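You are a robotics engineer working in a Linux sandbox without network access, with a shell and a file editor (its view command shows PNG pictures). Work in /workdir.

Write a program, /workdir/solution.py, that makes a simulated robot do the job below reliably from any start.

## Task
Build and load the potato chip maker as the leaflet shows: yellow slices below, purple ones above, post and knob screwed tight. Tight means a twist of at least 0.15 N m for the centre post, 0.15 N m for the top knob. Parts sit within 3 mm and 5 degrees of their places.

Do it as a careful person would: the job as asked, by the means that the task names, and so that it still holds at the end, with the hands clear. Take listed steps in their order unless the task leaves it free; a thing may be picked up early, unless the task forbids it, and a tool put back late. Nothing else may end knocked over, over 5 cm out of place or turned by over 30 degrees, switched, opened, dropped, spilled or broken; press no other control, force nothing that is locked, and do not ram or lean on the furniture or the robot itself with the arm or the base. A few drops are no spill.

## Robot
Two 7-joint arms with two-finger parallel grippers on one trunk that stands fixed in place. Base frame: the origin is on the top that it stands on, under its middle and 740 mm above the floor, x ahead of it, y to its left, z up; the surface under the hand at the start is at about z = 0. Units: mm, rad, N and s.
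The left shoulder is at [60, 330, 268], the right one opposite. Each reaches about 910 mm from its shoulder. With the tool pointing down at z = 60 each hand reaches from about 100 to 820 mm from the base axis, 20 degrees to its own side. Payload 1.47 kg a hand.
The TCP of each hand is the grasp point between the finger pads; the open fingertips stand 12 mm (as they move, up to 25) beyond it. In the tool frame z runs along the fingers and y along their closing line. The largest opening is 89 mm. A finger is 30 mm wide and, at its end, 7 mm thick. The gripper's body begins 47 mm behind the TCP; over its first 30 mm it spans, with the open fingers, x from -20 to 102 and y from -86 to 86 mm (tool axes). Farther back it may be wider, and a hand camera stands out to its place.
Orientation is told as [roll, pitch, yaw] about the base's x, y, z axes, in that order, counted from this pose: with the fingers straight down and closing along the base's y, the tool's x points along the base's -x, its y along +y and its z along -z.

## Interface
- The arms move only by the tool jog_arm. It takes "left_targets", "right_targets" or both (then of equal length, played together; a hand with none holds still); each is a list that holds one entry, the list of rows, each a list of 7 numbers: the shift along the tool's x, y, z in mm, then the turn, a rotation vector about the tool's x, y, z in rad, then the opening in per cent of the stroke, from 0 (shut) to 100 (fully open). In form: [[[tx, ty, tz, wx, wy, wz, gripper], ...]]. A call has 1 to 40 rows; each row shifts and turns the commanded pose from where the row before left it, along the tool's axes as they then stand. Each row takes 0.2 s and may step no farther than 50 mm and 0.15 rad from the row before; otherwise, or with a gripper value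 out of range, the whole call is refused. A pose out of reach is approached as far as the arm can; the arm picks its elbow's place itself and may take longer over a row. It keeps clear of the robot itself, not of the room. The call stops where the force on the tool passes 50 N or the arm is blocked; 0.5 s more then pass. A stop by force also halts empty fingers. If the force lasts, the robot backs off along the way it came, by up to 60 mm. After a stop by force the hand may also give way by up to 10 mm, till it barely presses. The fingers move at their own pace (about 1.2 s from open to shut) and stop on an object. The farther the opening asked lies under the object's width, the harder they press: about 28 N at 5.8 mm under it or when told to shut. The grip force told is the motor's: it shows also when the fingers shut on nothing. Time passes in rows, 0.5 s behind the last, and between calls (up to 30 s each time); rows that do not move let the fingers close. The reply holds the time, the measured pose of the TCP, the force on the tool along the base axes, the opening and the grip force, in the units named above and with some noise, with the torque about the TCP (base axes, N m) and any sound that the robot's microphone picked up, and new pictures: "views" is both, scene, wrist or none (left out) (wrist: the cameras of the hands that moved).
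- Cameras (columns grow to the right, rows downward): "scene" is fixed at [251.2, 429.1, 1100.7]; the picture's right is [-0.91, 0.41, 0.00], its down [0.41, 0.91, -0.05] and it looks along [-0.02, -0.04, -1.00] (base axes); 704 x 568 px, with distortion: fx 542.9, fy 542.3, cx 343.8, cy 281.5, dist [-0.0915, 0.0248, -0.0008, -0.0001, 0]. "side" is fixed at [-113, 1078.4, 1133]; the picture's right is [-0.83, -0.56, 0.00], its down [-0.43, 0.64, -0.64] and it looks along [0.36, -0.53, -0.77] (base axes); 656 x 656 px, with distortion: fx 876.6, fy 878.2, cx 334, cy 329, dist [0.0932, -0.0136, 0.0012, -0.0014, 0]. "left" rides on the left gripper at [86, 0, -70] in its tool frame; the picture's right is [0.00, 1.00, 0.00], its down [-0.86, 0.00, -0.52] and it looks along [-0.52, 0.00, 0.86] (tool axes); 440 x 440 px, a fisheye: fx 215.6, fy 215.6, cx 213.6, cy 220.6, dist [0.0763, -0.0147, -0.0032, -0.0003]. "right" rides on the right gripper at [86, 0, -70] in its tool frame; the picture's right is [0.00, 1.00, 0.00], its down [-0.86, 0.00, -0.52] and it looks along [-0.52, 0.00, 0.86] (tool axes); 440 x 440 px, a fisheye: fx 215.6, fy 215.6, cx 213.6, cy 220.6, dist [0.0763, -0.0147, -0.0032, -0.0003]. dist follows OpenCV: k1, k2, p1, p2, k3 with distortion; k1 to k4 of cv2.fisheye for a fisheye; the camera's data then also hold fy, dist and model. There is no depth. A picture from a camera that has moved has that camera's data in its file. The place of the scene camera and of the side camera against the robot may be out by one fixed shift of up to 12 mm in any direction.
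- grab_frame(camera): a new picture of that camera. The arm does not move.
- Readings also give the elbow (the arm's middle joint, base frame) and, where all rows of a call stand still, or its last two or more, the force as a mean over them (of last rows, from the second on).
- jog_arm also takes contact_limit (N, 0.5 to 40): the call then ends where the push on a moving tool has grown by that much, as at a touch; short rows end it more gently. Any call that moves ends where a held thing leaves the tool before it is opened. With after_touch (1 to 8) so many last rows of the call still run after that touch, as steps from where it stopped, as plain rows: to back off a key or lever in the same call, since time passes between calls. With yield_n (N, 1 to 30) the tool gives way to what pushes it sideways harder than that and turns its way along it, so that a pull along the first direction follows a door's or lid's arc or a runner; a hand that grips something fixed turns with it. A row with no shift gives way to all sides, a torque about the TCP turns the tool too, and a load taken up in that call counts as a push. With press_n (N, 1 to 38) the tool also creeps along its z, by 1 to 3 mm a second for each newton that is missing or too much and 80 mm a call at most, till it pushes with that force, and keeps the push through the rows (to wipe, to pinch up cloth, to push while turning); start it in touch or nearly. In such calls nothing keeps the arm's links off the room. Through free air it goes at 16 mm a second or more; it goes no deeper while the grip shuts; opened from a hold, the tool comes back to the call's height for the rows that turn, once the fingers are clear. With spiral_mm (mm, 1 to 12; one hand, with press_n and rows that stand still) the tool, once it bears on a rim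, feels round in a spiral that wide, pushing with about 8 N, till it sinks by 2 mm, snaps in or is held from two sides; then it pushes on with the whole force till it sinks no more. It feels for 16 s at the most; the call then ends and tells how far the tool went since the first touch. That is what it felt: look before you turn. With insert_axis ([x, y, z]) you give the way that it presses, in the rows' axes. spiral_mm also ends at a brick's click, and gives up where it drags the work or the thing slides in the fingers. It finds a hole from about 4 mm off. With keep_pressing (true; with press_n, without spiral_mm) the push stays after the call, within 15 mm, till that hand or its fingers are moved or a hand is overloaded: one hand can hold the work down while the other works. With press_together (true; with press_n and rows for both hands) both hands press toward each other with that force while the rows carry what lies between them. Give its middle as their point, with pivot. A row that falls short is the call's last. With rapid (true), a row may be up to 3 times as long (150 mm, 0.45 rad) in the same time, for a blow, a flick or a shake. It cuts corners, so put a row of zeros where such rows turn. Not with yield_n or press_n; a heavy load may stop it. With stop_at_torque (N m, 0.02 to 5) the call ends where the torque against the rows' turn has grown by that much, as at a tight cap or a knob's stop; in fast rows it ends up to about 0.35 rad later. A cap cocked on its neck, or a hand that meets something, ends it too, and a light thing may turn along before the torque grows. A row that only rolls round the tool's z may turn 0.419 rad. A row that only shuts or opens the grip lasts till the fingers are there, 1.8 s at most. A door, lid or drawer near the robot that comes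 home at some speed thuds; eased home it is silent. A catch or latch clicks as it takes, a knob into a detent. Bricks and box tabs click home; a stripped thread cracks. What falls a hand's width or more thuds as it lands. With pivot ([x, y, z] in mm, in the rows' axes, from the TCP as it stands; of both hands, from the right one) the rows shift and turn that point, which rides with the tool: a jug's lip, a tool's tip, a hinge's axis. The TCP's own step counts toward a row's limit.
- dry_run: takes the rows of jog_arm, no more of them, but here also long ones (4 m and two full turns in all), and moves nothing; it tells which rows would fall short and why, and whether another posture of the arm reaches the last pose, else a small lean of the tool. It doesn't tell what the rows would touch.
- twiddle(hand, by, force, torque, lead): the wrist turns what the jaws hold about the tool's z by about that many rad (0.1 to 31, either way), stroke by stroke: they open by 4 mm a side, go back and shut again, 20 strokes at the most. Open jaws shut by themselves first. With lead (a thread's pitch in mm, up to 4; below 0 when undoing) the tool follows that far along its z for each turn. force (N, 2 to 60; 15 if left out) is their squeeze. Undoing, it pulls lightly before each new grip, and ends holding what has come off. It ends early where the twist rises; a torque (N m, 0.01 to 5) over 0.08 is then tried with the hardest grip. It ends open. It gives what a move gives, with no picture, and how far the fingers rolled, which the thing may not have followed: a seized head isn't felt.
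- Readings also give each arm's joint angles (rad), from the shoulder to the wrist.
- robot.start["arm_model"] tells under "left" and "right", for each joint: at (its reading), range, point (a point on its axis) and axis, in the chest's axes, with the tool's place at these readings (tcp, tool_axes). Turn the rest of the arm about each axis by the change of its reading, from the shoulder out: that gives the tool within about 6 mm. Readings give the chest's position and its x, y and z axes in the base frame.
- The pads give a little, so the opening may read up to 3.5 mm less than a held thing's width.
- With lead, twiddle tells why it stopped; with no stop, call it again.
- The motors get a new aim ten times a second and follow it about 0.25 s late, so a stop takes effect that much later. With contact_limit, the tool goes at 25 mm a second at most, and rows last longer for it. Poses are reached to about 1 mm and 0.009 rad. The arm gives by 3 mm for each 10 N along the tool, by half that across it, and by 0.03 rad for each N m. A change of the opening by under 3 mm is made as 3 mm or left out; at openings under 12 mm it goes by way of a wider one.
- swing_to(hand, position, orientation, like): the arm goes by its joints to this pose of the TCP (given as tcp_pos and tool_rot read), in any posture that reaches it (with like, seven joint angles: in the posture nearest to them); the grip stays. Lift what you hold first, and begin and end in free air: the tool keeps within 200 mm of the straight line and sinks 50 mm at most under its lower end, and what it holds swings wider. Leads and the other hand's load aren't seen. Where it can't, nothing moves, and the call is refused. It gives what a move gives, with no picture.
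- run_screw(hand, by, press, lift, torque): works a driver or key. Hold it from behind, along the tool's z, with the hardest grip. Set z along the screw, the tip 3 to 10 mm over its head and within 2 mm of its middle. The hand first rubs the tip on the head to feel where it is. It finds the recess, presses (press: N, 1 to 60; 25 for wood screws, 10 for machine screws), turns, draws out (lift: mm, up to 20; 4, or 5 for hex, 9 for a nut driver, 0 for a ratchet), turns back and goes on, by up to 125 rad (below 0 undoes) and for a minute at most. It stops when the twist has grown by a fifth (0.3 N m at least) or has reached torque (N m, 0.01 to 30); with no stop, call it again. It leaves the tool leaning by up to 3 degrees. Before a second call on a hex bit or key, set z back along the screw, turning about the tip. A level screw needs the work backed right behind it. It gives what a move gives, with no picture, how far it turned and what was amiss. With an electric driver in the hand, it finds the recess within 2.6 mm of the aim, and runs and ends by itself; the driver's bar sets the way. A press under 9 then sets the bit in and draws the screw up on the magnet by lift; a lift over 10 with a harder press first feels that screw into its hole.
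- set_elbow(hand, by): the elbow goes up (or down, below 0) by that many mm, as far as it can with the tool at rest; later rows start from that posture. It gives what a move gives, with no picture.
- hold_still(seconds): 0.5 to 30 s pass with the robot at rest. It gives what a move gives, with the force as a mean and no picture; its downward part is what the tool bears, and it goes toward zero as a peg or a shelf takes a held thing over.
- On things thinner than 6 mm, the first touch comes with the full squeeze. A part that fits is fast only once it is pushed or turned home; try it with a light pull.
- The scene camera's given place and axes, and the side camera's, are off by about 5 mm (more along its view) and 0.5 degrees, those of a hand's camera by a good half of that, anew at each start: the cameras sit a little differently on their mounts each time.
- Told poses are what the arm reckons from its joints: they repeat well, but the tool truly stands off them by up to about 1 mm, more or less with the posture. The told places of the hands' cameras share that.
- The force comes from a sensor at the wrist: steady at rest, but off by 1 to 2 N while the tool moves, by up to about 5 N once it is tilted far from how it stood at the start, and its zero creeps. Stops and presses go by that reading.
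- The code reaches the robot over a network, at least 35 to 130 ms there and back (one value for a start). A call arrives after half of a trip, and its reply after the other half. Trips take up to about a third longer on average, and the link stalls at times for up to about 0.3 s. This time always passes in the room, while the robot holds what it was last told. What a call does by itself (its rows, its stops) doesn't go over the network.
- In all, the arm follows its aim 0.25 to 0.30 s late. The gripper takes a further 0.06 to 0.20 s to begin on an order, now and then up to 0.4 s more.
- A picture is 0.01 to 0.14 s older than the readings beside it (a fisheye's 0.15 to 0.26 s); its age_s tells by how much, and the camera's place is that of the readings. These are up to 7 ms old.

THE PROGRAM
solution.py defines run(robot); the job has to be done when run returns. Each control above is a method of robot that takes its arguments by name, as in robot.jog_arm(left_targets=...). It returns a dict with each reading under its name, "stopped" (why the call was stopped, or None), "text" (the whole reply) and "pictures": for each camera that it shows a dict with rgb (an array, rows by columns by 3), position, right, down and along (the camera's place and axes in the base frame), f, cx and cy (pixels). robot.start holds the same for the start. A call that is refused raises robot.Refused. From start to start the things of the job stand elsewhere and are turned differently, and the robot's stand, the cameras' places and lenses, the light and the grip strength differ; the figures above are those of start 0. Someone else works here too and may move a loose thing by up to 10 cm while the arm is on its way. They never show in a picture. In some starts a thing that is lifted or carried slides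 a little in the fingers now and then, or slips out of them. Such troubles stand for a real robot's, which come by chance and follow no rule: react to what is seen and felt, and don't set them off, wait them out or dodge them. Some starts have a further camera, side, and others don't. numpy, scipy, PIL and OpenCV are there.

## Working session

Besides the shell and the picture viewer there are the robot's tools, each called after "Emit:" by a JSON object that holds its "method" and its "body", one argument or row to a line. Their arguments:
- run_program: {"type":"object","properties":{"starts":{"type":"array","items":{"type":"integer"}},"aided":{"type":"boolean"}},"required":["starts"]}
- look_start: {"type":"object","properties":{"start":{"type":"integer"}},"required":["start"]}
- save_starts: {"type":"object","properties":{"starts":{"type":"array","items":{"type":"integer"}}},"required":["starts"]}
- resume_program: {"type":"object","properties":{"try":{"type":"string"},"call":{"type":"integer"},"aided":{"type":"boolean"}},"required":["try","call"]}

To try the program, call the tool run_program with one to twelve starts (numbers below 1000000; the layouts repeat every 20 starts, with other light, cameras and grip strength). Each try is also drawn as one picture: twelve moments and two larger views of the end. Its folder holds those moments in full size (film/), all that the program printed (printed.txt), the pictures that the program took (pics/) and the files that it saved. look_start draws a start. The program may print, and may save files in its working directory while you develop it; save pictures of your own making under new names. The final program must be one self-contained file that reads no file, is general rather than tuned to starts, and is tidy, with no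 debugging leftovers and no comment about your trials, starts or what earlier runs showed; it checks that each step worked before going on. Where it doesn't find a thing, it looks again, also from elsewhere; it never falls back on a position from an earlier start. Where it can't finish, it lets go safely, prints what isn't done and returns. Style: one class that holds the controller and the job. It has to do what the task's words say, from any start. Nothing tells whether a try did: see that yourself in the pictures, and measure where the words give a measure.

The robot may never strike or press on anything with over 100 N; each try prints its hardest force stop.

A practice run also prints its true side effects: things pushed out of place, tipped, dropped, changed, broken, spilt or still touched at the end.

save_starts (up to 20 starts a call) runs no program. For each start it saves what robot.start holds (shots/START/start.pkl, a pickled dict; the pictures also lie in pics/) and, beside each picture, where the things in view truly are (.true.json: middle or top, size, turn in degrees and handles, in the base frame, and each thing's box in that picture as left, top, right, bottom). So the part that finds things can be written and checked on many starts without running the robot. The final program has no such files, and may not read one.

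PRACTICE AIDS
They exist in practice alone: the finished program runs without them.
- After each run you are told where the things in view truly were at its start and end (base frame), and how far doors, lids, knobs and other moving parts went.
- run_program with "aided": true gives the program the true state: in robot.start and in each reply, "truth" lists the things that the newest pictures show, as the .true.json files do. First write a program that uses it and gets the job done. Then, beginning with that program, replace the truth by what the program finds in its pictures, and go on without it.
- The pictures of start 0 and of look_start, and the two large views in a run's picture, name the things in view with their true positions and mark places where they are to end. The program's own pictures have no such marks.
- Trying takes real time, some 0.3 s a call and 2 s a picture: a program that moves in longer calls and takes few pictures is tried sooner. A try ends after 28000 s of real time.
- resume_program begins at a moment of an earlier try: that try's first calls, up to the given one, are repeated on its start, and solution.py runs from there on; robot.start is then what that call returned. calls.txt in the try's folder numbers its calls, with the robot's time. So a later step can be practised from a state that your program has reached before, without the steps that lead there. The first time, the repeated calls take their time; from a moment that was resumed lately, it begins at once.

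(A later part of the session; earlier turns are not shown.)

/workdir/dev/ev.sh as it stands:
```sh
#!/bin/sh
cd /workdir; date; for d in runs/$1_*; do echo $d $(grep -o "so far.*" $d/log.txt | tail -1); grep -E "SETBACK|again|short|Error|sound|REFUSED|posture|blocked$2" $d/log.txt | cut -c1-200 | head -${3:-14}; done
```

```bash
cd /workdir/dev; cmp final_v1.py ../solution.py && echo same; cat p4_dev.py; echo ------; cat _h2.py; echo ------; cat h_rim.py; ls ../runs | tail -30
```

```text
same


# ---- development wrapper (not part of the final program)
import pickle, time, traceback, json
class Spy:
    def __init__(s, robot):
        s.r = robot; s.start = robot.start; s.Refused = robot.Refused; s.n = 0; s.f = open('log.txt', 'w', buffering=1); s.t = 0; s.npic = 0; s.watch = None; s.tr = {}
    def __getattr__(s, name):
        def call(**k):
            s.n += 1
            try: d = getattr(s.r, name)(**k)
            except s.Refused as e:
                print(f'[{s.n}] REFUSED', name, e, file=s.f); raise
            s.t = d.get('time', s.t)
            extra = {a: b for a, b in d.items() if not a.startswith(('left', 'right', 'chest', 'stopped ', 'stops so', 'head')) and a not in ('text', 'pictures', 'time', 'truth', 'taken') and b}
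            if extra: print(f'[{s.n} {s.t}]   {name}', str(extra).replace('''; the commanded pose now lies on the row's line, as far along as the tool got''', '')[:300], file=s.f)
            if d.get('pictures'):
                e = dict(d); e['pictures'] = {c: dict(p, rgb=cv2.imencode('.png', p['rgb'])[1]) for c, p in d['pictures'].items()}
                pickle.dump(e, open(f'c{s.n:03d}.pkl', 'wb'))
                for t in d.get('truth') or []:
                    key = (t['name'], tuple(t['centre']), t.get('yaw'))
                    if False:
                        s.tr[key] = 1; print('      truth', t['name'], t['centre'], t.get('yaw'), t.get('tilt'), file=s.f)
            if s.watch: s.watch(s, name, k, d)
            return d
        return call
def run(robot):
    spy = Spy(robot); np.set_printoptions(suppress=True, precision=2, linewidth=250)
    def log(self, *w):
        if str(w[0]) in ('STEP','slice down'): pickle.dump({k: v for k, v in self.__dict__.items() if k not in ('robot', 'state') and not callable(v)}, open(f's{spy.n:03d}.pkl', 'wb'))
        print(f'[{spy.n} {spy.t}]', *[round(x, 2) if isinstance(x, float) else x for x in w], file=spy.f)
    ChipMaker.log = log
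    job = ChipMaker(spy)
    if 'dev_hook' in globals(): dev_hook(job)
    try: job.run()
    except Exception: traceback.print_exc(file=spy.f); print('CRASH', traceback.format_exc()[-300:])
    print('cpu', round(time.process_time()), file=spy.f)
------

def dev_more(job):
    # drops carried things on purpose, to exercise the recovery
    rng=np.random.default_rng(int(job.robot.start['right_tcp_pos'][2]*10)+SEED)
    orig=job.travel; count=Counter()
    def travel(hand,goal):
        h=job.held
        if h and h.hand==hand and h.kind in DROP and count[h.kind]<DROP[h.kind] and job.tool(hand)[0][2]<130 and job.opening[hand]==0 and h.pose[1][2,2]<-.6 and not job.tries:
            count[h.kind]+=1
            s=job.tool(hand); f=rng.uniform(0,1)**2*FAR; z=rng.uniform(120,200) if f<.1 else 200
            job.move(hand,(at_height(s[0],max(z,s[0][2])),s[1]))
            to=(at_height(s[0]+f*(goal[0]-s[0]),z),s[1]@turned(f*turn_between(s[1],goal[1])*.5))
            st=job.steps(hand,to,15.); d=np.array(st[-1])
            rows=[[*map(float,x),0.] for x in st]+[[*map(float,d*.5),(h.width+12)/.888]]*3
            job.log('DROP',h.kind,f,to[0]); job.state=job.robot.jog_arm(**{hand+'_targets':[rows[-40:]]})
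            job.set_fingers(hand,0.)
        orig(hand,goal)
    job.travel=travel
    of=job.find_stray
    def find_stray(kind,**k):
        p,v=of(kind,**k)
        T=[t for t in job.state.get('truth') or [] if kind in t['name']]
        if T: t=min(T,key=lambda t:np.linalg.norm(t['centre']-p[0])); job.log('stray truth',t['centre'],t['tilt'],t['yaw'],t['foot_top_z'])
        return p,v
    job.find_stray=find_stray
DROP={"yellow":2,"purple":2}; SEED=11; FAR=0.8; dev_hook=dev_more
------


def run(robot):
    job = ChipMaker(robot); hand = "left"; job.opening[hand] = 50.0
    rng = np.random.default_rng(SEED); res = {}
    def where():
        job.picture(hand)
        return [t for t in job.state.get('truth') or [] if 'purple' in t['name'] and t['centre'][1] < 350 and t['centre'][2] < 60][0]
    yaw = bearing(-job.tool(hand)[1][:, 0]); t = where()
    for n, (gap, opening) in enumerate([(1.0, 42.2)] + TRIALS):
        c = np.array([*t['centre'][:2], 1.5]); axes = tool_axes(yaw + (n > 0) * rng.uniform(-0.6, 0.6))
        tool = compose((c, axes), upright([9 if n == 0 else 0, (n > 0) * rng.uniform(-1, 1), -tip_length(44)]))
        job.settle(hand, raised(tool, 8))
        job.feel(hand, raised(tool, -5), 3, 1.0)
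        floor = job.tool(hand); goal = raised((floor[0], axes), gap + tip_length(opening) - tip_length(job.width(hand)))
        job.move(hand, (goal[0], floor[1]))
        z = job.tool(hand)[0][2]
        job.set_fingers(hand, opening); st = job.state['stopped']; job.set_fingers(hand, opening)
        o = f"{z - tip_length(opening):.1f}/{job.width(hand)}/{job.state[hand + '_gripper_force']}/{job.tool(hand)[0][2] - z:+.1f}/{job.state[hand + '_contact_force'][2]}" + ('!' if st else '')
        job.rise(hand, 8); t = where(); ok = t['centre'][2] > 4
        res.setdefault((gap, opening), []).append(('OK' if ok else 'no') + o)
        if n == 0: job.move(hand, (job.tool(hand)[0] + [-5, -45, 0], job.tool(hand)[1]), 10); t = where()
        if ok: job.rise(hand, -6.5)
        job.set_fingers(hand, 50); job.rise(hand, 15)
    for k, v in res.items(): print(k, *v)
031_start251
031_start253
031_start256
032_start300
032_start301
032_start302
032_start303
032_start304
032_start305
032_start306
032_start307
032_start308
032_start309
033_start308
034_start308
035_start308
036_start308
037_start100
037_start103
037_start106
037_start111
037_start114
037_start117
037_start308
037_start309
038_start308
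039_start308
040_start308
041_start308
042_start308
```

```bash
cd /workdir/dev; cat p2_vis.py
```

```text
# ---------------------------------------------------------------- cameras

def told_pose(picture):
    axes = np.array([picture["right"], picture["down"], picture["along"]], float).T
    return np.array(picture["position"], float), Rotation.from_matrix(axes).as_matrix()


def make_view(picture, pose):
    """A picture with its camera's pose and, per pixel, how much of each tint it has."""
    rgb = cv2.GaussianBlur(np.asarray(picture["rgb"], np.float32), (0, 0), 0.7)
    r, g, b = np.moveaxis(rgb, 2, 0)
    total = r + g + b + 30
    tints = {"blue": np.minimum((b - r) / total, 0.08),
             "teal": (g - r - np.maximum(b - g, 0)) / total,
             "purple": (np.minimum(r, b) - g) / total,
             "yellow": (np.minimum(r, g) - b) / total,
             "dark": -0.2 * np.log(total)}
    green = (2 * g - r - b) / total  # wood is yellowish too, but less green than a slice
    tints["lemon"] = np.minimum(tints["yellow"], 1.4 * (green - np.median(green[total > total.mean()])))
    view = SimpleNamespace(
        rgb=rgb, tints=tints, pose=pose, fisheye=picture.get("model") == "fisheye",
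        focal=np.array([picture["f"], picture.get("fy", picture["f"])], float),
        centre=np.array([picture["cx"], picture["cy"]], float),
        dist=np.append(picture.get("dist", []), np.zeros(5))[:5],
        free=np.zeros(total.shape, np.uint8))
    view.free[3:-3, 3:-3] = 1
    if view.fisheye:
        rows, columns = np.indices(total.shape)
        view.free[np.hypot(columns - view.centre[0], rows - view.centre[1]) > 1.14 * view.focal[0]] = 0
    return view


def project(view, points):
    local = (np.asarray(points, float) - view.pose[0]) @ view.pose[1]
    k = view.dist
    if view.fisheye:
        radius = np.hypot(local[..., 0], local[..., 1]) + 1e-9
        angle = np.arctan2(radius, local[..., 2])
        square = np.minimum(angle, 1.5) ** 2
        scale = angle * (1 + square * (k[0] + square * (k[1] + square * (k[2] + square * k[3])))) / radius
    else:
        depth = np.maximum(local[..., 2], 1.0)
        square = np.minimum((local[..., 0] ** 2 + local[..., 1] ** 2) / depth ** 2, 1.5)
        scale = (1 + square * (k[0] + square * (k[1] + square * k[4]))) / depth
    return local[..., :2] * scale[..., None] * view.focal + view.centre


def sample(image, pixels):
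    """The image's values at a table of pixel positions; zero outside it."""
    pixels = np.ascontiguousarray(pixels, np.float32)
    return cv2.remap(image, pixels, None, cv2.INTER_LINEAR)


def in_sight(view, points):
    return sample(view.free, project(view, points)[None])[0] > 0


def tinted(view, tint):
    """How surely each pixel has a tint, from 0 to 1."""
    return np.clip(view.tints[tint] / 0.05 - 0.5, 0, 1) * view.free


def paint(view, mask, points, value):
    """Fills the picture of a convex body into a mask."""
    pixels = np.clip(project(view, points), -2000, 2000)
    hull = cv2.convexHull(np.round(pixels * 8).astype(np.int32))
    cv2.fillConvexPoly(mask, hull, value, shift=3)


def hide_hand(view, tool, width):
    """Marks the pixels that the camera's own gripper covers."""
    inner, tip = width / 2, tip_length(width) - 1
    finger = [(x, inner + y, z) for x in (-16, 16) for y in (-0.7, 8.5) for z in (tip, -50)]
    knuckle = [(x, inner + y, z) for x in (-13, 13) for y in (0, 16) for z in (tip - 14, -50)]
    links = [(x, y, z) for x in (-19, 19)
             for y, z in ((inner, tip - 36), (inner + 20, tip - 34), (inner + 62, -45), (max(inner - 12, 0), -55))]
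    for side in (1, -1):
        for body in (finger, knuckle, links):
            paint(view, view.free, apply(tool, np.array(body) * [1, side, 1]), 0)
    for y in range(-90, 90, 15):
        paint(view, view.free, apply(tool, [(38, y + dy, z) for dy in (0, 15) for z in (-50, -80)]), 0)


def level_map(view, centre, half, step):
    """A level grid of points round a centre, and where the picture shows them."""
    ticks = np.arange(-half, half + step / 2, step)
    points = centre + np.stack([*np.meshgrid(ticks, ticks), np.zeros((len(ticks),) * 2)], -1)
    return points, project(view, points)


# ---------------------------------------------------------------- outlines
# An outline is a list of curves (points, tangents, tint) in the thing's own frame, as
# seen from an eye. The inside lies left of the tangent and has more of the tint.

def circle(centre, radius, count):
    angles = np.arange(count) * 2 * np.pi / count
    return np.asarray(centre, float) + radius * heading(angles), heading(angles + np.pi / 2)


def line(start, end, count):
    along = np.subtract(end, start) / np.linalg.norm(np.subtract(end, start))
    return np.linspace(start, end, count), np.tile(along, (count, 1))


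def cylinder(radius, low, high):
    return np.vstack([circle([0, 0, z], radius, 48)[0] for z in (low, high)])


def sheet(half_x, half_y, z):
    """Points all over a level rectangle."""
    ticks = [np.linspace(-half, half, int(half / 1.5)) for half in (half_x, half_y)]
    return np.array([(x, y, z) for x, y in itertools.product(*ticks)])


def swollen(body, by):
    return np.vstack([body + by * step for step in (*np.eye(3), *-np.eye(3))])


def silhouette(body, eye, spacing=1.5):
    """The rim of a convex body, given by its corners."""
    ahead = body.mean(0) - eye
    across = np.cross(ahead, np.eye(3)[np.argmin(np.abs(ahead))])
    basis = np.array([across, np.cross(across, ahead), ahead])
    local = (body - eye) @ (basis / np.linalg.norm(basis, axis=1, keepdims=True)).T
    order = cv2.convexHull((1000 * local[:, :2] / local[:, 2:]).astype(np.float32), returnPoints=False)[:, 0]
    corners = body[np.append(order, order[0])]
    sides = np.diff(corners, axis=0)
    lengths = np.linalg.norm(sides, axis=1)
    ends = np.cumsum(lengths)
    marks = np.arange(spacing / 2, ends[-1], spacing)
    index = np.searchsorted(ends, marks)
    tangents = sides[index] / lengths[index, None]
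    return corners[index + 1] - tangents * (ends[index] - marks)[:, None], tangents


def facing(curve, eye):
    """For a level curve: how far its outer side faces the eye, from -1 to 1."""
    sight = eye - curve[0]
    return (np.cross(curve[1], UP) * sight).sum(1) / np.linalg.norm(sight, axis=1)


def part_of(curve, keep, tint=None):
    return curve[0][keep], curve[1][keep], tint


RACK_BODY = np.array([[x * RACK_HALF[0], y * RACK_HALF[1], z]
                      for z in (0, RACK_H) for x, y in ((1, 1), (-1, 1), (-1, -1), (1, -1))])
RACK_SLOTS = [upright([x, 44.0 * (k - 2.5), RACK_SLICE_Z]) for x in (-40, 40) for k in range(6)]
RING_SLOTS = [upright(SLOT_AT * heading(k * SIXTH) + (PLATE_H + SLICE_R) * UP, k * SIXTH) for k in range(6)]


def placed(outline, pose):
    """The outline of a thing that has a pose within another's frame."""
    return lambda eye: [(apply(pose, points), tangents @ pose[1].T, tint)
                        for points, tangents, tint in outline(apply(invert(pose), eye))]


def finger_outline(_eye):
    inner = STROKE / 2
    edges = [line([15, inner + 3, 10], [15, inner + 6, 10], 6),
             line([15, inner + 7.45, 8], [15, inner + 7.45, -2], 10),
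             line([-10, inner, 10.25], [10, inner, 10.25], 14),
             line([-14.4, inner, -18], [-14.4, inner, 5], 14)]
    mirror = np.array([1, -1, 1])
    return [(p, -t, "dark") for p, t in edges] + [(p * mirror, t * mirror, "dark") for p, t in edges]


def dish_outline(eye, covers=()):
    """The dish's rim, without what ring-wide things hide at the heights in covers."""
    rim = circle([0, 0, DISH_RIM], DISH_R + 0.15, 160)
    keep = np.ones(160, bool)
    for z in covers:
        crossing = rim[0] + (eye - rim[0]) * (z - DISH_RIM) / (eye[2] - DISH_RIM)
        keep &= np.hypot(crossing[:, 0], crossing[:, 1]) > RING_R + 3
    return [part_of(rim, keep, "blue")]


def slit_outline(eye, top):
    """The dark mouth of an empty slot, if the eye looks into it."""
    sides = (1, -1) if abs(eye[1]) < 0.45 * (eye[2] - top) else ()
    return [(*line([17 * side, 1.9 * side, top], [-17 * side, 1.9 * side, top], 12), "dark") for side in sides]


def spokes_outline(eye, filled=(), colour=None):
    """What shows how a ring is turned: its drain holes, its empty slots and its slices."""
    curves = []
    for k, slot in enumerate(RING_SLOTS):
        drain = circle(DRAIN_AT * heading((k + 0.5) * SIXTH) + PLATE_H * UP, DRAIN_R, 14)
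        curves.append(part_of(drain, facing(drain, eye) > -0.15))
        curves += placed(slotted_outline(colour) if k in filled else partial(slit_outline, top=-12.5), slot)(eye)
    return curves


def ring_outline(eye, filled=(), colour=None, hub=True):
    rim = circle([0, 0, PLATE_H], RING_R, 150)
    curves = [part_of(rim, facing(rim, eye) < 0.15),
              part_of((rim[0] - PLATE_H * UP, rim[1]), facing(rim, eye) >= 0.15)]
    return curves + [(*circle([0, 0, HUB_H], HUB_R, 40), None)] * hub + spokes_outline(eye, filled, colour)


def rack_outline(eye, stock=()):
    """The rack's rim and, where its stock is known, its slices and empty slots."""
    curves = [(*silhouette(RACK_BODY, eye, 5.0), "blue")]
    for k, slot in enumerate(RACK_SLOTS if stock else []):
        curves += placed(slotted_outline(stock[k]) if k in stock else partial(slit_outline, top=-10.0), slot)(eye)
    return curves


SLICE_BODY = cylinder(SLICE_R, -SLICE_T / 2, SLICE_T / 2)[:, [0, 2, 1]]
SOLIDS = {"post": ("teal", [cylinder(POST_R, 0.4, POST_H - 0.4), cylinder(STUD_R, POST_H, POST_H + STUD_H - 1.5)]),
          "knob": ("teal", [cylinder(KNOB_R, 0.4, KNOB_H - 0.4)]),
          "yellow": ("lemon", [SLICE_BODY]),
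          "purple": ("purple", [SLICE_BODY])}


def solid_outline(kind):
    tint, bodies = SOLIDS[kind]

    def outline(eye):
        rims = [silhouette(body, eye) for body in bodies]
        sights = [(points - eye) / np.linalg.norm(points - eye, axis=1, keepdims=True) for points, _ in rims]
        keeps = [np.abs((sight * tangents).sum(1)) < 0.96 for sight, (_, tangents) in zip(sights, rims)]
        for sight, keep in zip(sights[1:], keeps[1:]):
            keep &= (sight @ np.cross(sights[0], rims[0][1]).T).max(1) > 0.004
        return [part_of(rim, keep, tint) for rim, keep in zip(rims, keeps)]

    return outline


def slotted_outline(colour):
    """The part of a slice that stands out of its slot."""
    def outline(eye):
        rim = silhouette(SLICE_BODY, eye, 2.5)
        return [part_of(rim, rim[0][:, 2] > -6, colour)]

    return outline


# ---------------------------------------------------------------- fitting

def nearest_edges(view, pixels, normals, tint, reach):
    """How far along each normal the likeliest edge lies, and whether there is one."""
    steps = np.arange(-reach - 2, reach + 2.1, 0.5)
    probes = pixels[:, None] + steps[None, :, None] * normals[:, None]
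    colours = sample(view.rgb, probes)
    slope = np.linalg.norm(colours[:, 4:-2] - colours[:, 2:-4], axis=2)
    worth = np.sqrt(slope / (colours[:, 3:-3].sum(2) + 60))
    if tint:
        amount = sample(view.tints[tint], probes)
        drop = amount[:, :-6] - amount[:, 6:]
        worth *= np.clip(drop / np.maximum(0.8 * drop.max(1, keepdims=True), 0.06), 0, 1)
    worth *= sample(view.free, probes)[:, 3:-3]
    before, here, after = slope[:, :-2], slope[:, 1:-1], slope[:, 2:]
    worth = worth[:, 1:-1] * (here >= before) * (here > after)
    steps = steps[4:-4]
    best = np.arange(len(pixels)), np.argmax(worth * np.exp(-0.5 * (steps / reach) ** 2), 1)
    bend = np.minimum(before[best] - 2 * here[best] + after[best], -1e-6)
    return steps[best[1]] + 0.25 * (before[best] - after[best]) / bend, worth[best] > 0.1


def match_edges(view, outline, pose, reach):
    """The outline's points in sight, each with its normal and the edge found for it."""
    matches, total = [], 0
    for points, tangents, tint in outline(apply(invert(pose), view.pose[0])):
        total += len(points)
        if len(points) == 0 or not (seen := in_sight(view, apply(pose, points))).any():
            continue
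        pixels = project(view, apply(pose, points[seen]))
        along = project(view, apply(pose, points[seen] + 0.01 * tangents[seen])) - pixels
        normals = along[:, ::-1] * [-1, 1] / (np.linalg.norm(along, axis=1, keepdims=True) + 1e-12)
        offsets, found = nearest_edges(view, pixels, normals, tint, reach)
        matches.append((points[seen], normals, pixels + (offsets * found)[:, None] * normals, found))
    return [np.concatenate(column) for column in zip(*matches)], total


def fit(views, outline, pose, spread, reaches=(6, 4, 2.5, 2)):
    """Moves a pose until its outline lies on the pictures' edges.

    spread is how unsure the pose is, along and about its own axes. The result holds
    the pose, the share of the outline in sight, and the share of that which matches.
    """
    spread = np.asarray(spread, float)
    change = np.zeros(6)

    def moved(by):
        return compose(pose, (by[:3] * spread[:3], turned(by[3:] * spread[3:])))

    def misses(by):
        return np.concatenate([((project(view, apply(moved(by), points)) - edges) * normals).sum(1)
                               for view, points, normals, edges, _ in matches])

    for reach in reaches:
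        results = [match_edges(view, outline, moved(change), reach) for view in views]
        matches = [(view, *match) for view, (match, _) in zip(views, results) if match]
        if not matches:
            return SimpleNamespace(pose=pose, seen=0.0, match=0.0)
        found = np.concatenate([match[-1] for match in matches])
        miss = misses(change)
        slopes = np.stack([(misses(change + nudge) - miss) / 1e-3 for nudge in 1e-3 * np.eye(6)], 1)
        for softness in (1.0, 0.5, 0.3, 0.25):
            weighted = slopes.T * found / (1 + (miss / (softness * reach)) ** 2)
            change = change - np.linalg.solve(weighted @ slopes + 2 * np.eye(6), weighted @ miss + 2 * change)
            miss = misses(change)
    return SimpleNamespace(pose=moved(change), seen=len(found) / sum(total for _, total in results),
                           match=float(np.mean(found & (np.abs(miss) < 1.0))))


def fit_fingers(view, tool):
    """Where the open fingers truly stand in a hand camera's picture."""
    points, tangents = (np.vstack(column) for column in list(zip(*finger_outline(None)))[:2])
    along = project(view, apply(tool, points + 0.01 * tangents)) - project(view, apply(tool, points))
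    normals = along[:, ::-1] * [-1, 1] / np.linalg.norm(along, axis=1, keepdims=True)
    shifts = np.mgrid[-9:10, -9:10, -20:21:2].reshape(3, -1).T @ view.pose[1].T
    pixels = project(view, apply(tool, points) + shifts[:, None])
    contrast = sample(view.tints["dark"], pixels - 2 * normals) - sample(view.tints["dark"], pixels + 2 * normals)
    shift = shifts[np.argmax(np.minimum(contrast, 0.15).sum(1))]
    return fit([view], finger_outline, (tool[0] + shift, tool[1]), [5, 5, 5, 0.008, 0.008, 0.008], (3, 2, 2))


def best(fits):
    return max(fits, key=lambda one: one.match)


def best_first(fits, seen, match):
    """The good enough fits in the order of their merit, one for each place."""
    fits = sorted((one for one in fits if one.seen > seen and one.match > match),
                  key=lambda one: -one.match - 0.1 * one.seen)
    return [one for k, one in enumerate(fits) if all(flat(one.pose[0] - other.pose[0]) > 25 for other in fits[:k])]


def peaks(score, points, count, apart):
    """The points with the highest scores that lie some cells apart."""
    score, found = score.copy(), []
    for _ in range(count):
        row, column = np.unravel_index(np.argmax(score), score.shape)
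        found.append(points[row, column])
        cv2.circle(score, (int(column), int(row)), apart, -1e9, -1)
    return found


def circle_votes(view, image, centre, half, step, radius, soft):
    """How well a level circle fits the image's edges at each place round a centre."""
    points, pixels = level_map(view, centre, half + RING_R + 20, step)
    top = cv2.GaussianBlur(sample(image, pixels), (0, 0), 0.9)
    slope = cv2.Sobel(top, -1, 1, 0) + 1j * cv2.Sobel(top, -1, 0, 1)
    slope *= cv2.erode(sample(view.free, pixels), np.ones((5, 5)))
    field = slope ** 2 / (np.abs(slope) ** 2 + soft ** 2)
    size = int(radius / step) + 3
    y, x = np.mgrid[-size:size + 1, -size:size + 1]
    kernel = np.exp(-0.5 * ((np.hypot(x, y) - radius / step) / 0.8) ** 2 + 2j * np.arctan2(y, x))
    kernel /= np.abs(kernel).sum()
    votes = sum(cv2.filter2D(part(field).astype(np.float32), -1, part(kernel).astype(np.float32),
                             borderType=cv2.BORDER_CONSTANT) for part in (np.real, np.imag))
    return np.where(np.abs(points - centre).max(2) <= half, votes, -1).astype(np.float32), points


def find_dish(view, outline, near, half):
    votes, points = circle_votes(view, view.tints["blue"], at_height(near, DISH_RIM), half, 3.0, DISH_R, 0.15)
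    fits = [fit([view], outline, upright(at_height(point, 0)), [9, 9, 1, 0, 0, 0], (8, 4, 2.5, 2))
            for point in peaks(votes, points, 3, 4)]
    return best_first(fits, 0.25, 0.5)


def slot_bearing(view, foot):
    """The direction of a level ring's slots, from the edges that run outward."""
    angles = np.radians(np.arange(360.0))
    pixels = project(view, foot + (SLOT_H - 3) * UP + np.arange(32, 69, 2.0)[:, None, None] * heading(angles))
    dark = sample(view.tints["dark"], pixels)
    free = cv2.erode(sample(view.free, pixels), np.ones((1, 5)))
    edges = np.minimum(np.abs(np.roll(dark, 1, 1) - np.roll(dark, -1, 1)), 0.04) * free
    profile = edges.reshape(-1, 60).sum(0) / (free.reshape(-1, 60).sum(0) + 1e-6)
    return float(np.angle((profile * np.exp(6j * angles[:60])).sum()) / 6)


def find_rings(views, near, half, tilt=0.0):
    """The rings with their foot about as high as near, level within about tilt; the best match first."""
    votes = 0
    for radius, height, weight in ((RING_R, PLATE_H - 1, 1.0), (HUB_R, HUB_H, 0.6), (BORE_R, HUB_H, 0.3)):
        more, points = circle_votes(views[0], views[0].tints["dark"], near + height * UP, half, 2.0, radius, 0.04)
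        votes = votes + weight * more
    rings, spread = [], [4, 4, 1 + 40 * tilt, tilt, tilt, 0.06]
    for point in peaks(votes, points, 6, 3):
        foot = at_height(point, near[2])
        yaw = slot_bearing(views[0], foot)
        reaches = (10, 8, 6, 4, 3, 2) if tilt else (4, 3, 2, 2)
        rings.append(best(fit(views, ring_outline, upright(foot, yaw + off), spread, reaches)
                          for off in (-0.06, 0, 0.06)))
    return best_first(rings, 0.4, 0.66)


def fit_ring(view, pose, spread, hub=True, **slices):
    """Fits a ring that is about at a pose, however it has turned on its axis."""
    whole, spokes = partial(ring_outline, hub=hub, **slices), partial(spokes_outline, **slices)
    pose = fit([view], whole, pose, spread, (8, 5, 3, 2)).pose
    turns = [fit([view], spokes, spun(pose, turn), [0, 0, 0, 0, 0, 0.05], (3, 2))
             for turn in wrap(np.arange(15) * SIXTH / 15, SIXTH)]
    if best(turns).match > turns[0].match + 0.12:
        pose = best(turns).pose
    return fit([view], whole, pose, spread, (3, 2, 2))


def find_standing(view, kind, near, half):
    """The post or the knob, standing with its foot about as high as near."""
    radius, height = (POST_R, POST_H) if kind == "post" else (KNOB_R, KNOB_H)
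    teal, score = tinted(view, "teal"), 0
    for z in np.linspace(0, height, 4):
        points, pixels = level_map(view, near + z * UP, half, 2.0)
        score = score + cv2.GaussianBlur(sample(teal, pixels), (0, 0), radius / 4) / 4
    if score.max() < 0.4:
        return []
    fits = [fit([view], solid_outline(kind), upright(at_height(point, near[2])), [6, 6, 0.3, 0, 0, 0], (8, 4, 2.5, 2))
            for point in peaks(score, points, 3, 30)]
    return best_first(fits, 0.5, 0.8)


def overlap(view, mask, body):
    """The area that a body's picture shares with a mask, and the area of both together close by."""
    inside = np.zeros_like(view.free)
    paint(view, inside, body, 1)
    inside *= view.free
    return np.array([(inside * mask).sum(), (np.maximum(inside, mask) * cv2.dilate(inside, np.ones((11, 11)))).sum()])


def find_fallen(views, kind, near, half):
    """A slice, post or knob in any pose, from views of it from several sides."""
    tint, bodies = SOLIDS[kind]
    masks = [tinted(view, tint) for view in views]
    blobs = [np.sqrt(cv2.GaussianBlur(mask, (0, 0), 6)) for mask in masks]
    scores, levels = [], []
    for z in range(2, 135, 4):
        maps = [level_map(view, at_height(near, z), half, 3.0) for view in views]
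        scores.append(np.mean([sample(blob, pixels) for blob, (_, pixels) in zip(blobs, maps)], 0))
        levels.append(maps[0][0])
    points = np.take_along_axis(np.array(levels), np.argmax(scores, 0)[None, ..., None], 0)[0]
    if kind in ("post", "knob"):
        spread, attitudes = [6, 6, 6, 0.2, 0.2, 0], [(0, 0)] + [(yaw, 90) for yaw in range(0, 360, 15)]
    else:
        spread = [6, 6, 6, 0.3, 0, 0.3]
        attitudes = [(0, 90)] + [(yaw, tip) for tip in (62, 35, 10) for yaw in range(tip, 360 + tip, 45)]
    outline, fits = solid_outline(kind), []
    for point in peaks(np.max(scores, 0), points, 5, 8):
        starts = [(point - axes @ bodies[0].mean(0), axes)
                  for axes in Rotation.from_euler("ZX", attitudes, degrees=True).as_matrix()]
        rough = best(fit(views, outline, start, spread, (8, 5, 3)) for start in starts)
        one = fit(views, outline, rough.pose, spread, (4, 3, 2))
        shared, joint = sum(overlap(view, mask, apply(one.pose, bodies[0])) for view, mask in zip(views, masks))
        one.match = (one.match + 2 * shared / (joint + 1)) / 3
        fits.append(one)
    fits = best_first(fits, 0.3, 0.43)
    if kind == "knob":
        for one in fits:
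            flipped = compose(one.pose, (KNOB_H * UP, DOWN))
            one.pose = max(one.pose, flipped, key=lambda pose: sum(bore_shown(view, pose) for view in views))
    return fits


def bore_shown(view, foot):
    """Above zero if an end of the knob shows a bore, below zero if it is plain, zero if it is hidden."""
    if unit(apply(invert(foot), view.pose[0]))[2] > -0.2 or not in_sight(view, [foot[0]])[0]:
        return 0.0
    inner, outer = sample(view.tints["dark"], project(view, apply(foot, [circle(0, r, 12)[0] for r in (2, 9)])))
    return float(inner.mean() - np.median(outer)) - 0.03


def find_rack(view, near, half):
    step, orders = 5.0, ((1, 0), (0, 1))
    points, pixels = level_map(view, at_height(near, RACK_H), half + 160, step)
    free = cv2.erode(sample(view.free, pixels).astype(np.float32), np.ones((5, 5)))
    top = cv2.GaussianBlur(sample(np.minimum(view.tints["blue"], 0.03), pixels), (0, 0), 1.0)
    slopes = [np.clip(cv2.Sobel(top, -1, *order), -0.3, 0.3) * free for order in orders]
    guesses = []
    for yaw in np.radians(np.arange(0, 180, 4.0)):
        shape, corners = np.zeros((71, 71), np.float32), apply(upright([0, 0, 0], yaw), RACK_BODY[:4])[:, :2]
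        cv2.fillConvexPoly(shape, np.round((corners / step + 35) * 8).astype(np.int32), 1, shift=3)
        score = sum(cv2.filter2D(slope, -1, cv2.Sobel(shape, -1, *order), borderType=cv2.BORDER_CONSTANT)
                    for slope, order in zip(slopes, orders))
        score[np.abs(points - near)[..., :2].max(2) > half] = 0
        guesses.append((float(score.max()), upright(at_height(peaks(score, points, 1, 1)[0], 0), yaw)))
    guesses.sort(key=lambda guess: -guess[0])
    fits = [fit([view], rack_outline, pose, [8, 8, 1, 0, 0, 0.06], (9, 5, 3, 2)) for _, pose in guesses[:3]]
    return best_first(fits, 0.5, 0.7)


def held_middle(view, tool, middle, colour):
    """Where the middle of a slice is that shows edge-on between the fingers, and may have slid down."""
    sights = middle - np.arange(-1.5, 12, 0.25)[:, None] * UP - view.pose[0]
    half = np.arcsin(SLICE_R / np.linalg.norm(sights, axis=1))
    score = 0
    for side, tint in ((1, colour), (-1, "dark")):
        rays = [Rotation.from_rotvec(np.outer(side * (half + out), tool[1][:, 1])).apply(sights)
                for out in (-0.006, 0.006)]
        inside, outside = sample(view.tints[tint], project(view, view.pose[0] + np.array(rays)))
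        score = score + inside - outside
    return view.pose[0] + sights[np.argmax(score)]


def slices_in(view, rack):
    """The colours of the slices that seem to stand in the rack, by their slots' numbers."""
    ground = project(view, apply(rack, line([0, -110, RACK_H], [0, 110, RACK_H], 23)[0]))[None]
    spots = np.array([[[x, y, z] for x in (-10, -5, 0, 5, 10) for z in (-2, 3, 8)] for y in (-2, -1, 0, 1, 2)])
    stock = {}
    for k, slot in enumerate(RACK_SLOTS):
        pixels = project(view, apply(compose(rack, slot), spots))
        more = {tint: np.median(sample(view.tints[tint], pixels), 1).max() - np.median(sample(view.tints[tint], ground))
                for tint in COLOURS}
        if max(more.values()) > 0.03 and sample(view.free, pixels).mean() > 0.5:
            stock[k] = max(more, key=more.get)
    return stock


def slice_lean(view, slot, colour):
    """How far the slice in a ring's slot leans, seen edge-on; None if there is none."""
    leans = np.radians(np.arange(-11, 11.1, 0.5))
    arc = np.radians(np.arange(-35, 16, 5))
    crest = SLICE_R * np.stack([np.sin(arc), 0 * arc, np.cos(arc)], 1)
    points = crest + np.multiply.outer(np.outer(leans, crest[:, 2] + 19), [0, 1, 0])
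    at = {y: sample(view.tints[colour], project(view, apply(slot, points + [0, y, 0]))) for y in (0, -4, 4, -9, 9)}
    score = np.median(at[0] - np.maximum.reduce([np.minimum(at[-4], at[4]), at[-9], at[9]]), 1)
    strong = leans[score > 0.6 * score.max()]
    return float(strong.min() + strong.max()) / 2 if score.max() > 0.035 else None
```

```bash
cd /workdir; cat runs/042_start308/printed.txt | cut -c1-600; cat runs/041_start308/printed.txt | cut -c1-600; sh dev/ev.sh 037 "|DROP|pinch|pick |meet|in hand (y|pu)" 0
```

```text
(0.4, 43.2) OK0.4/43.2/0.6/+0.0/-0.1
(0.3, 43.6) OK0.3/43.5/0.8/-0.1/0.0 OK0.4/43.9/0.5/+0.0/0.5 OK0.3/43.9/0.0/+0.0/0.1 no0.3/43.9/0.1/-0.1/0.1 no0.5/43.9/0.0/-0.1/0.0
(0.7, 43.6) OK0.6/43.5/0.3/+0.0/0.2 no0.4/43.5/0.0/+0.0/-0.1 no0.7/43.9/0.0/+0.0/0.3 no0.6/43.9/0.0/+0.0/0.4 no0.4/43.9/0.1/+0.3/-0.1
(0.3, 43.3) OK0.5/43.2/1.1/+0.0/0.1 OK0.5/43.2/0.9/-0.1/0.1 OK0.2/43.5/0.1/+0.1/0.7 OK0.3/43.5/0.7/+0.1/0.5 no0.5/43.5/0.1/+0.0/0.1
(0.7, 43.3) no0.6/43.2/0.4/+1.0/0.5 OK0.6/43.5/0.4/+0.0/0.4 OK0.6/43.5/0.7/+0.2/1.0 no0.4/43.5/0.2/+0.0/0.1 no0.7/43.9/0.1/+0.0/0.5
(0.3, 43.0) OK0.4/43.2/1.0/+0.0/0.0 OK0.3/43.5/1.6/+0.1/0.5 OK0.8/42.8/0.7/-0.1/0.1 OK0.3/43.5/1.0/+0.0/0.5 no0.5/43.2/0.7/+0.3/1.1
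(0.7, 43.0) no0.3/43.2/0.6/+1.2/0.9 OK0.3/43.5/0.6/+0.1/0.2 OK0.6/43.2/0.9/+0.5/0.5 OK0.5/43.5/0.2/+0.0/-0.1 no0.8/42.8/0.4/+0.8/2.8
(0.4, 42.2) OK0.3/42.5/1.3/+0.1/0.2 no0.4/42.5/0.1/+0.3/0.0! no0.4/42.5/0.1/+0.0/0.1 no0.4/42.5/0.2/-0.1/0.1 no0.3/42.5/0.0/+0.1/0.0 no0.6/42.8/0.1/+0.0/-0.1 no0.4/42.8/0.1/+0.0/0.4 no0.4/42.8/0.0/+0.0/0.3 OK0.4/42.2/0.5/+0.1/1.0 OK0.2/42.5/0.4/+0.1/0.3
(0.2, 42.2) OK0.1/41.5/2.7/+0.3/0.5 no0.6/42.5/0.1/+0.0/0.1 no0.3/42.5/0.0/+0.0/0.1 no0.4/42.5/0.1/-0.1/0.4 no0.3/42.8/0.0/+0.0/0.1 no0.2/42.8/0.0/-0.1/-0.1 no0.4/42.8/0.2/-0.1/0.2 no0.3/42.8/0.0/-0.1/0.1 OK0.3/42.5/0.3/+0.0/0.8
(0.6, 42.2) no1.0/42.5/0.0/+0.1/0.1 no0.7/42.5/0.1/+0.2/0.3 no0.7/42.5/0.0/+0.1/0.5 no0.4/42.8/0.0/-0.1/-0.1 no0.4/42.8/0.1/+0.1/0.0 no0.6/42.8/0.1/+0.0/0.2 no0.1/42.8/0.1/-0.1/0.3 OK0.5/42.5/0.2/+0.0/0.4 no0.4/42.5/0.1/-0.1/0.2
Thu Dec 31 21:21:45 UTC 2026
runs/037_start100
runs/037_start103 so far': '47 N'}
runs/037_start106
runs/037_start111
runs/037_start114
runs/037_start117
runs/037_start308
runs/037_start309
```

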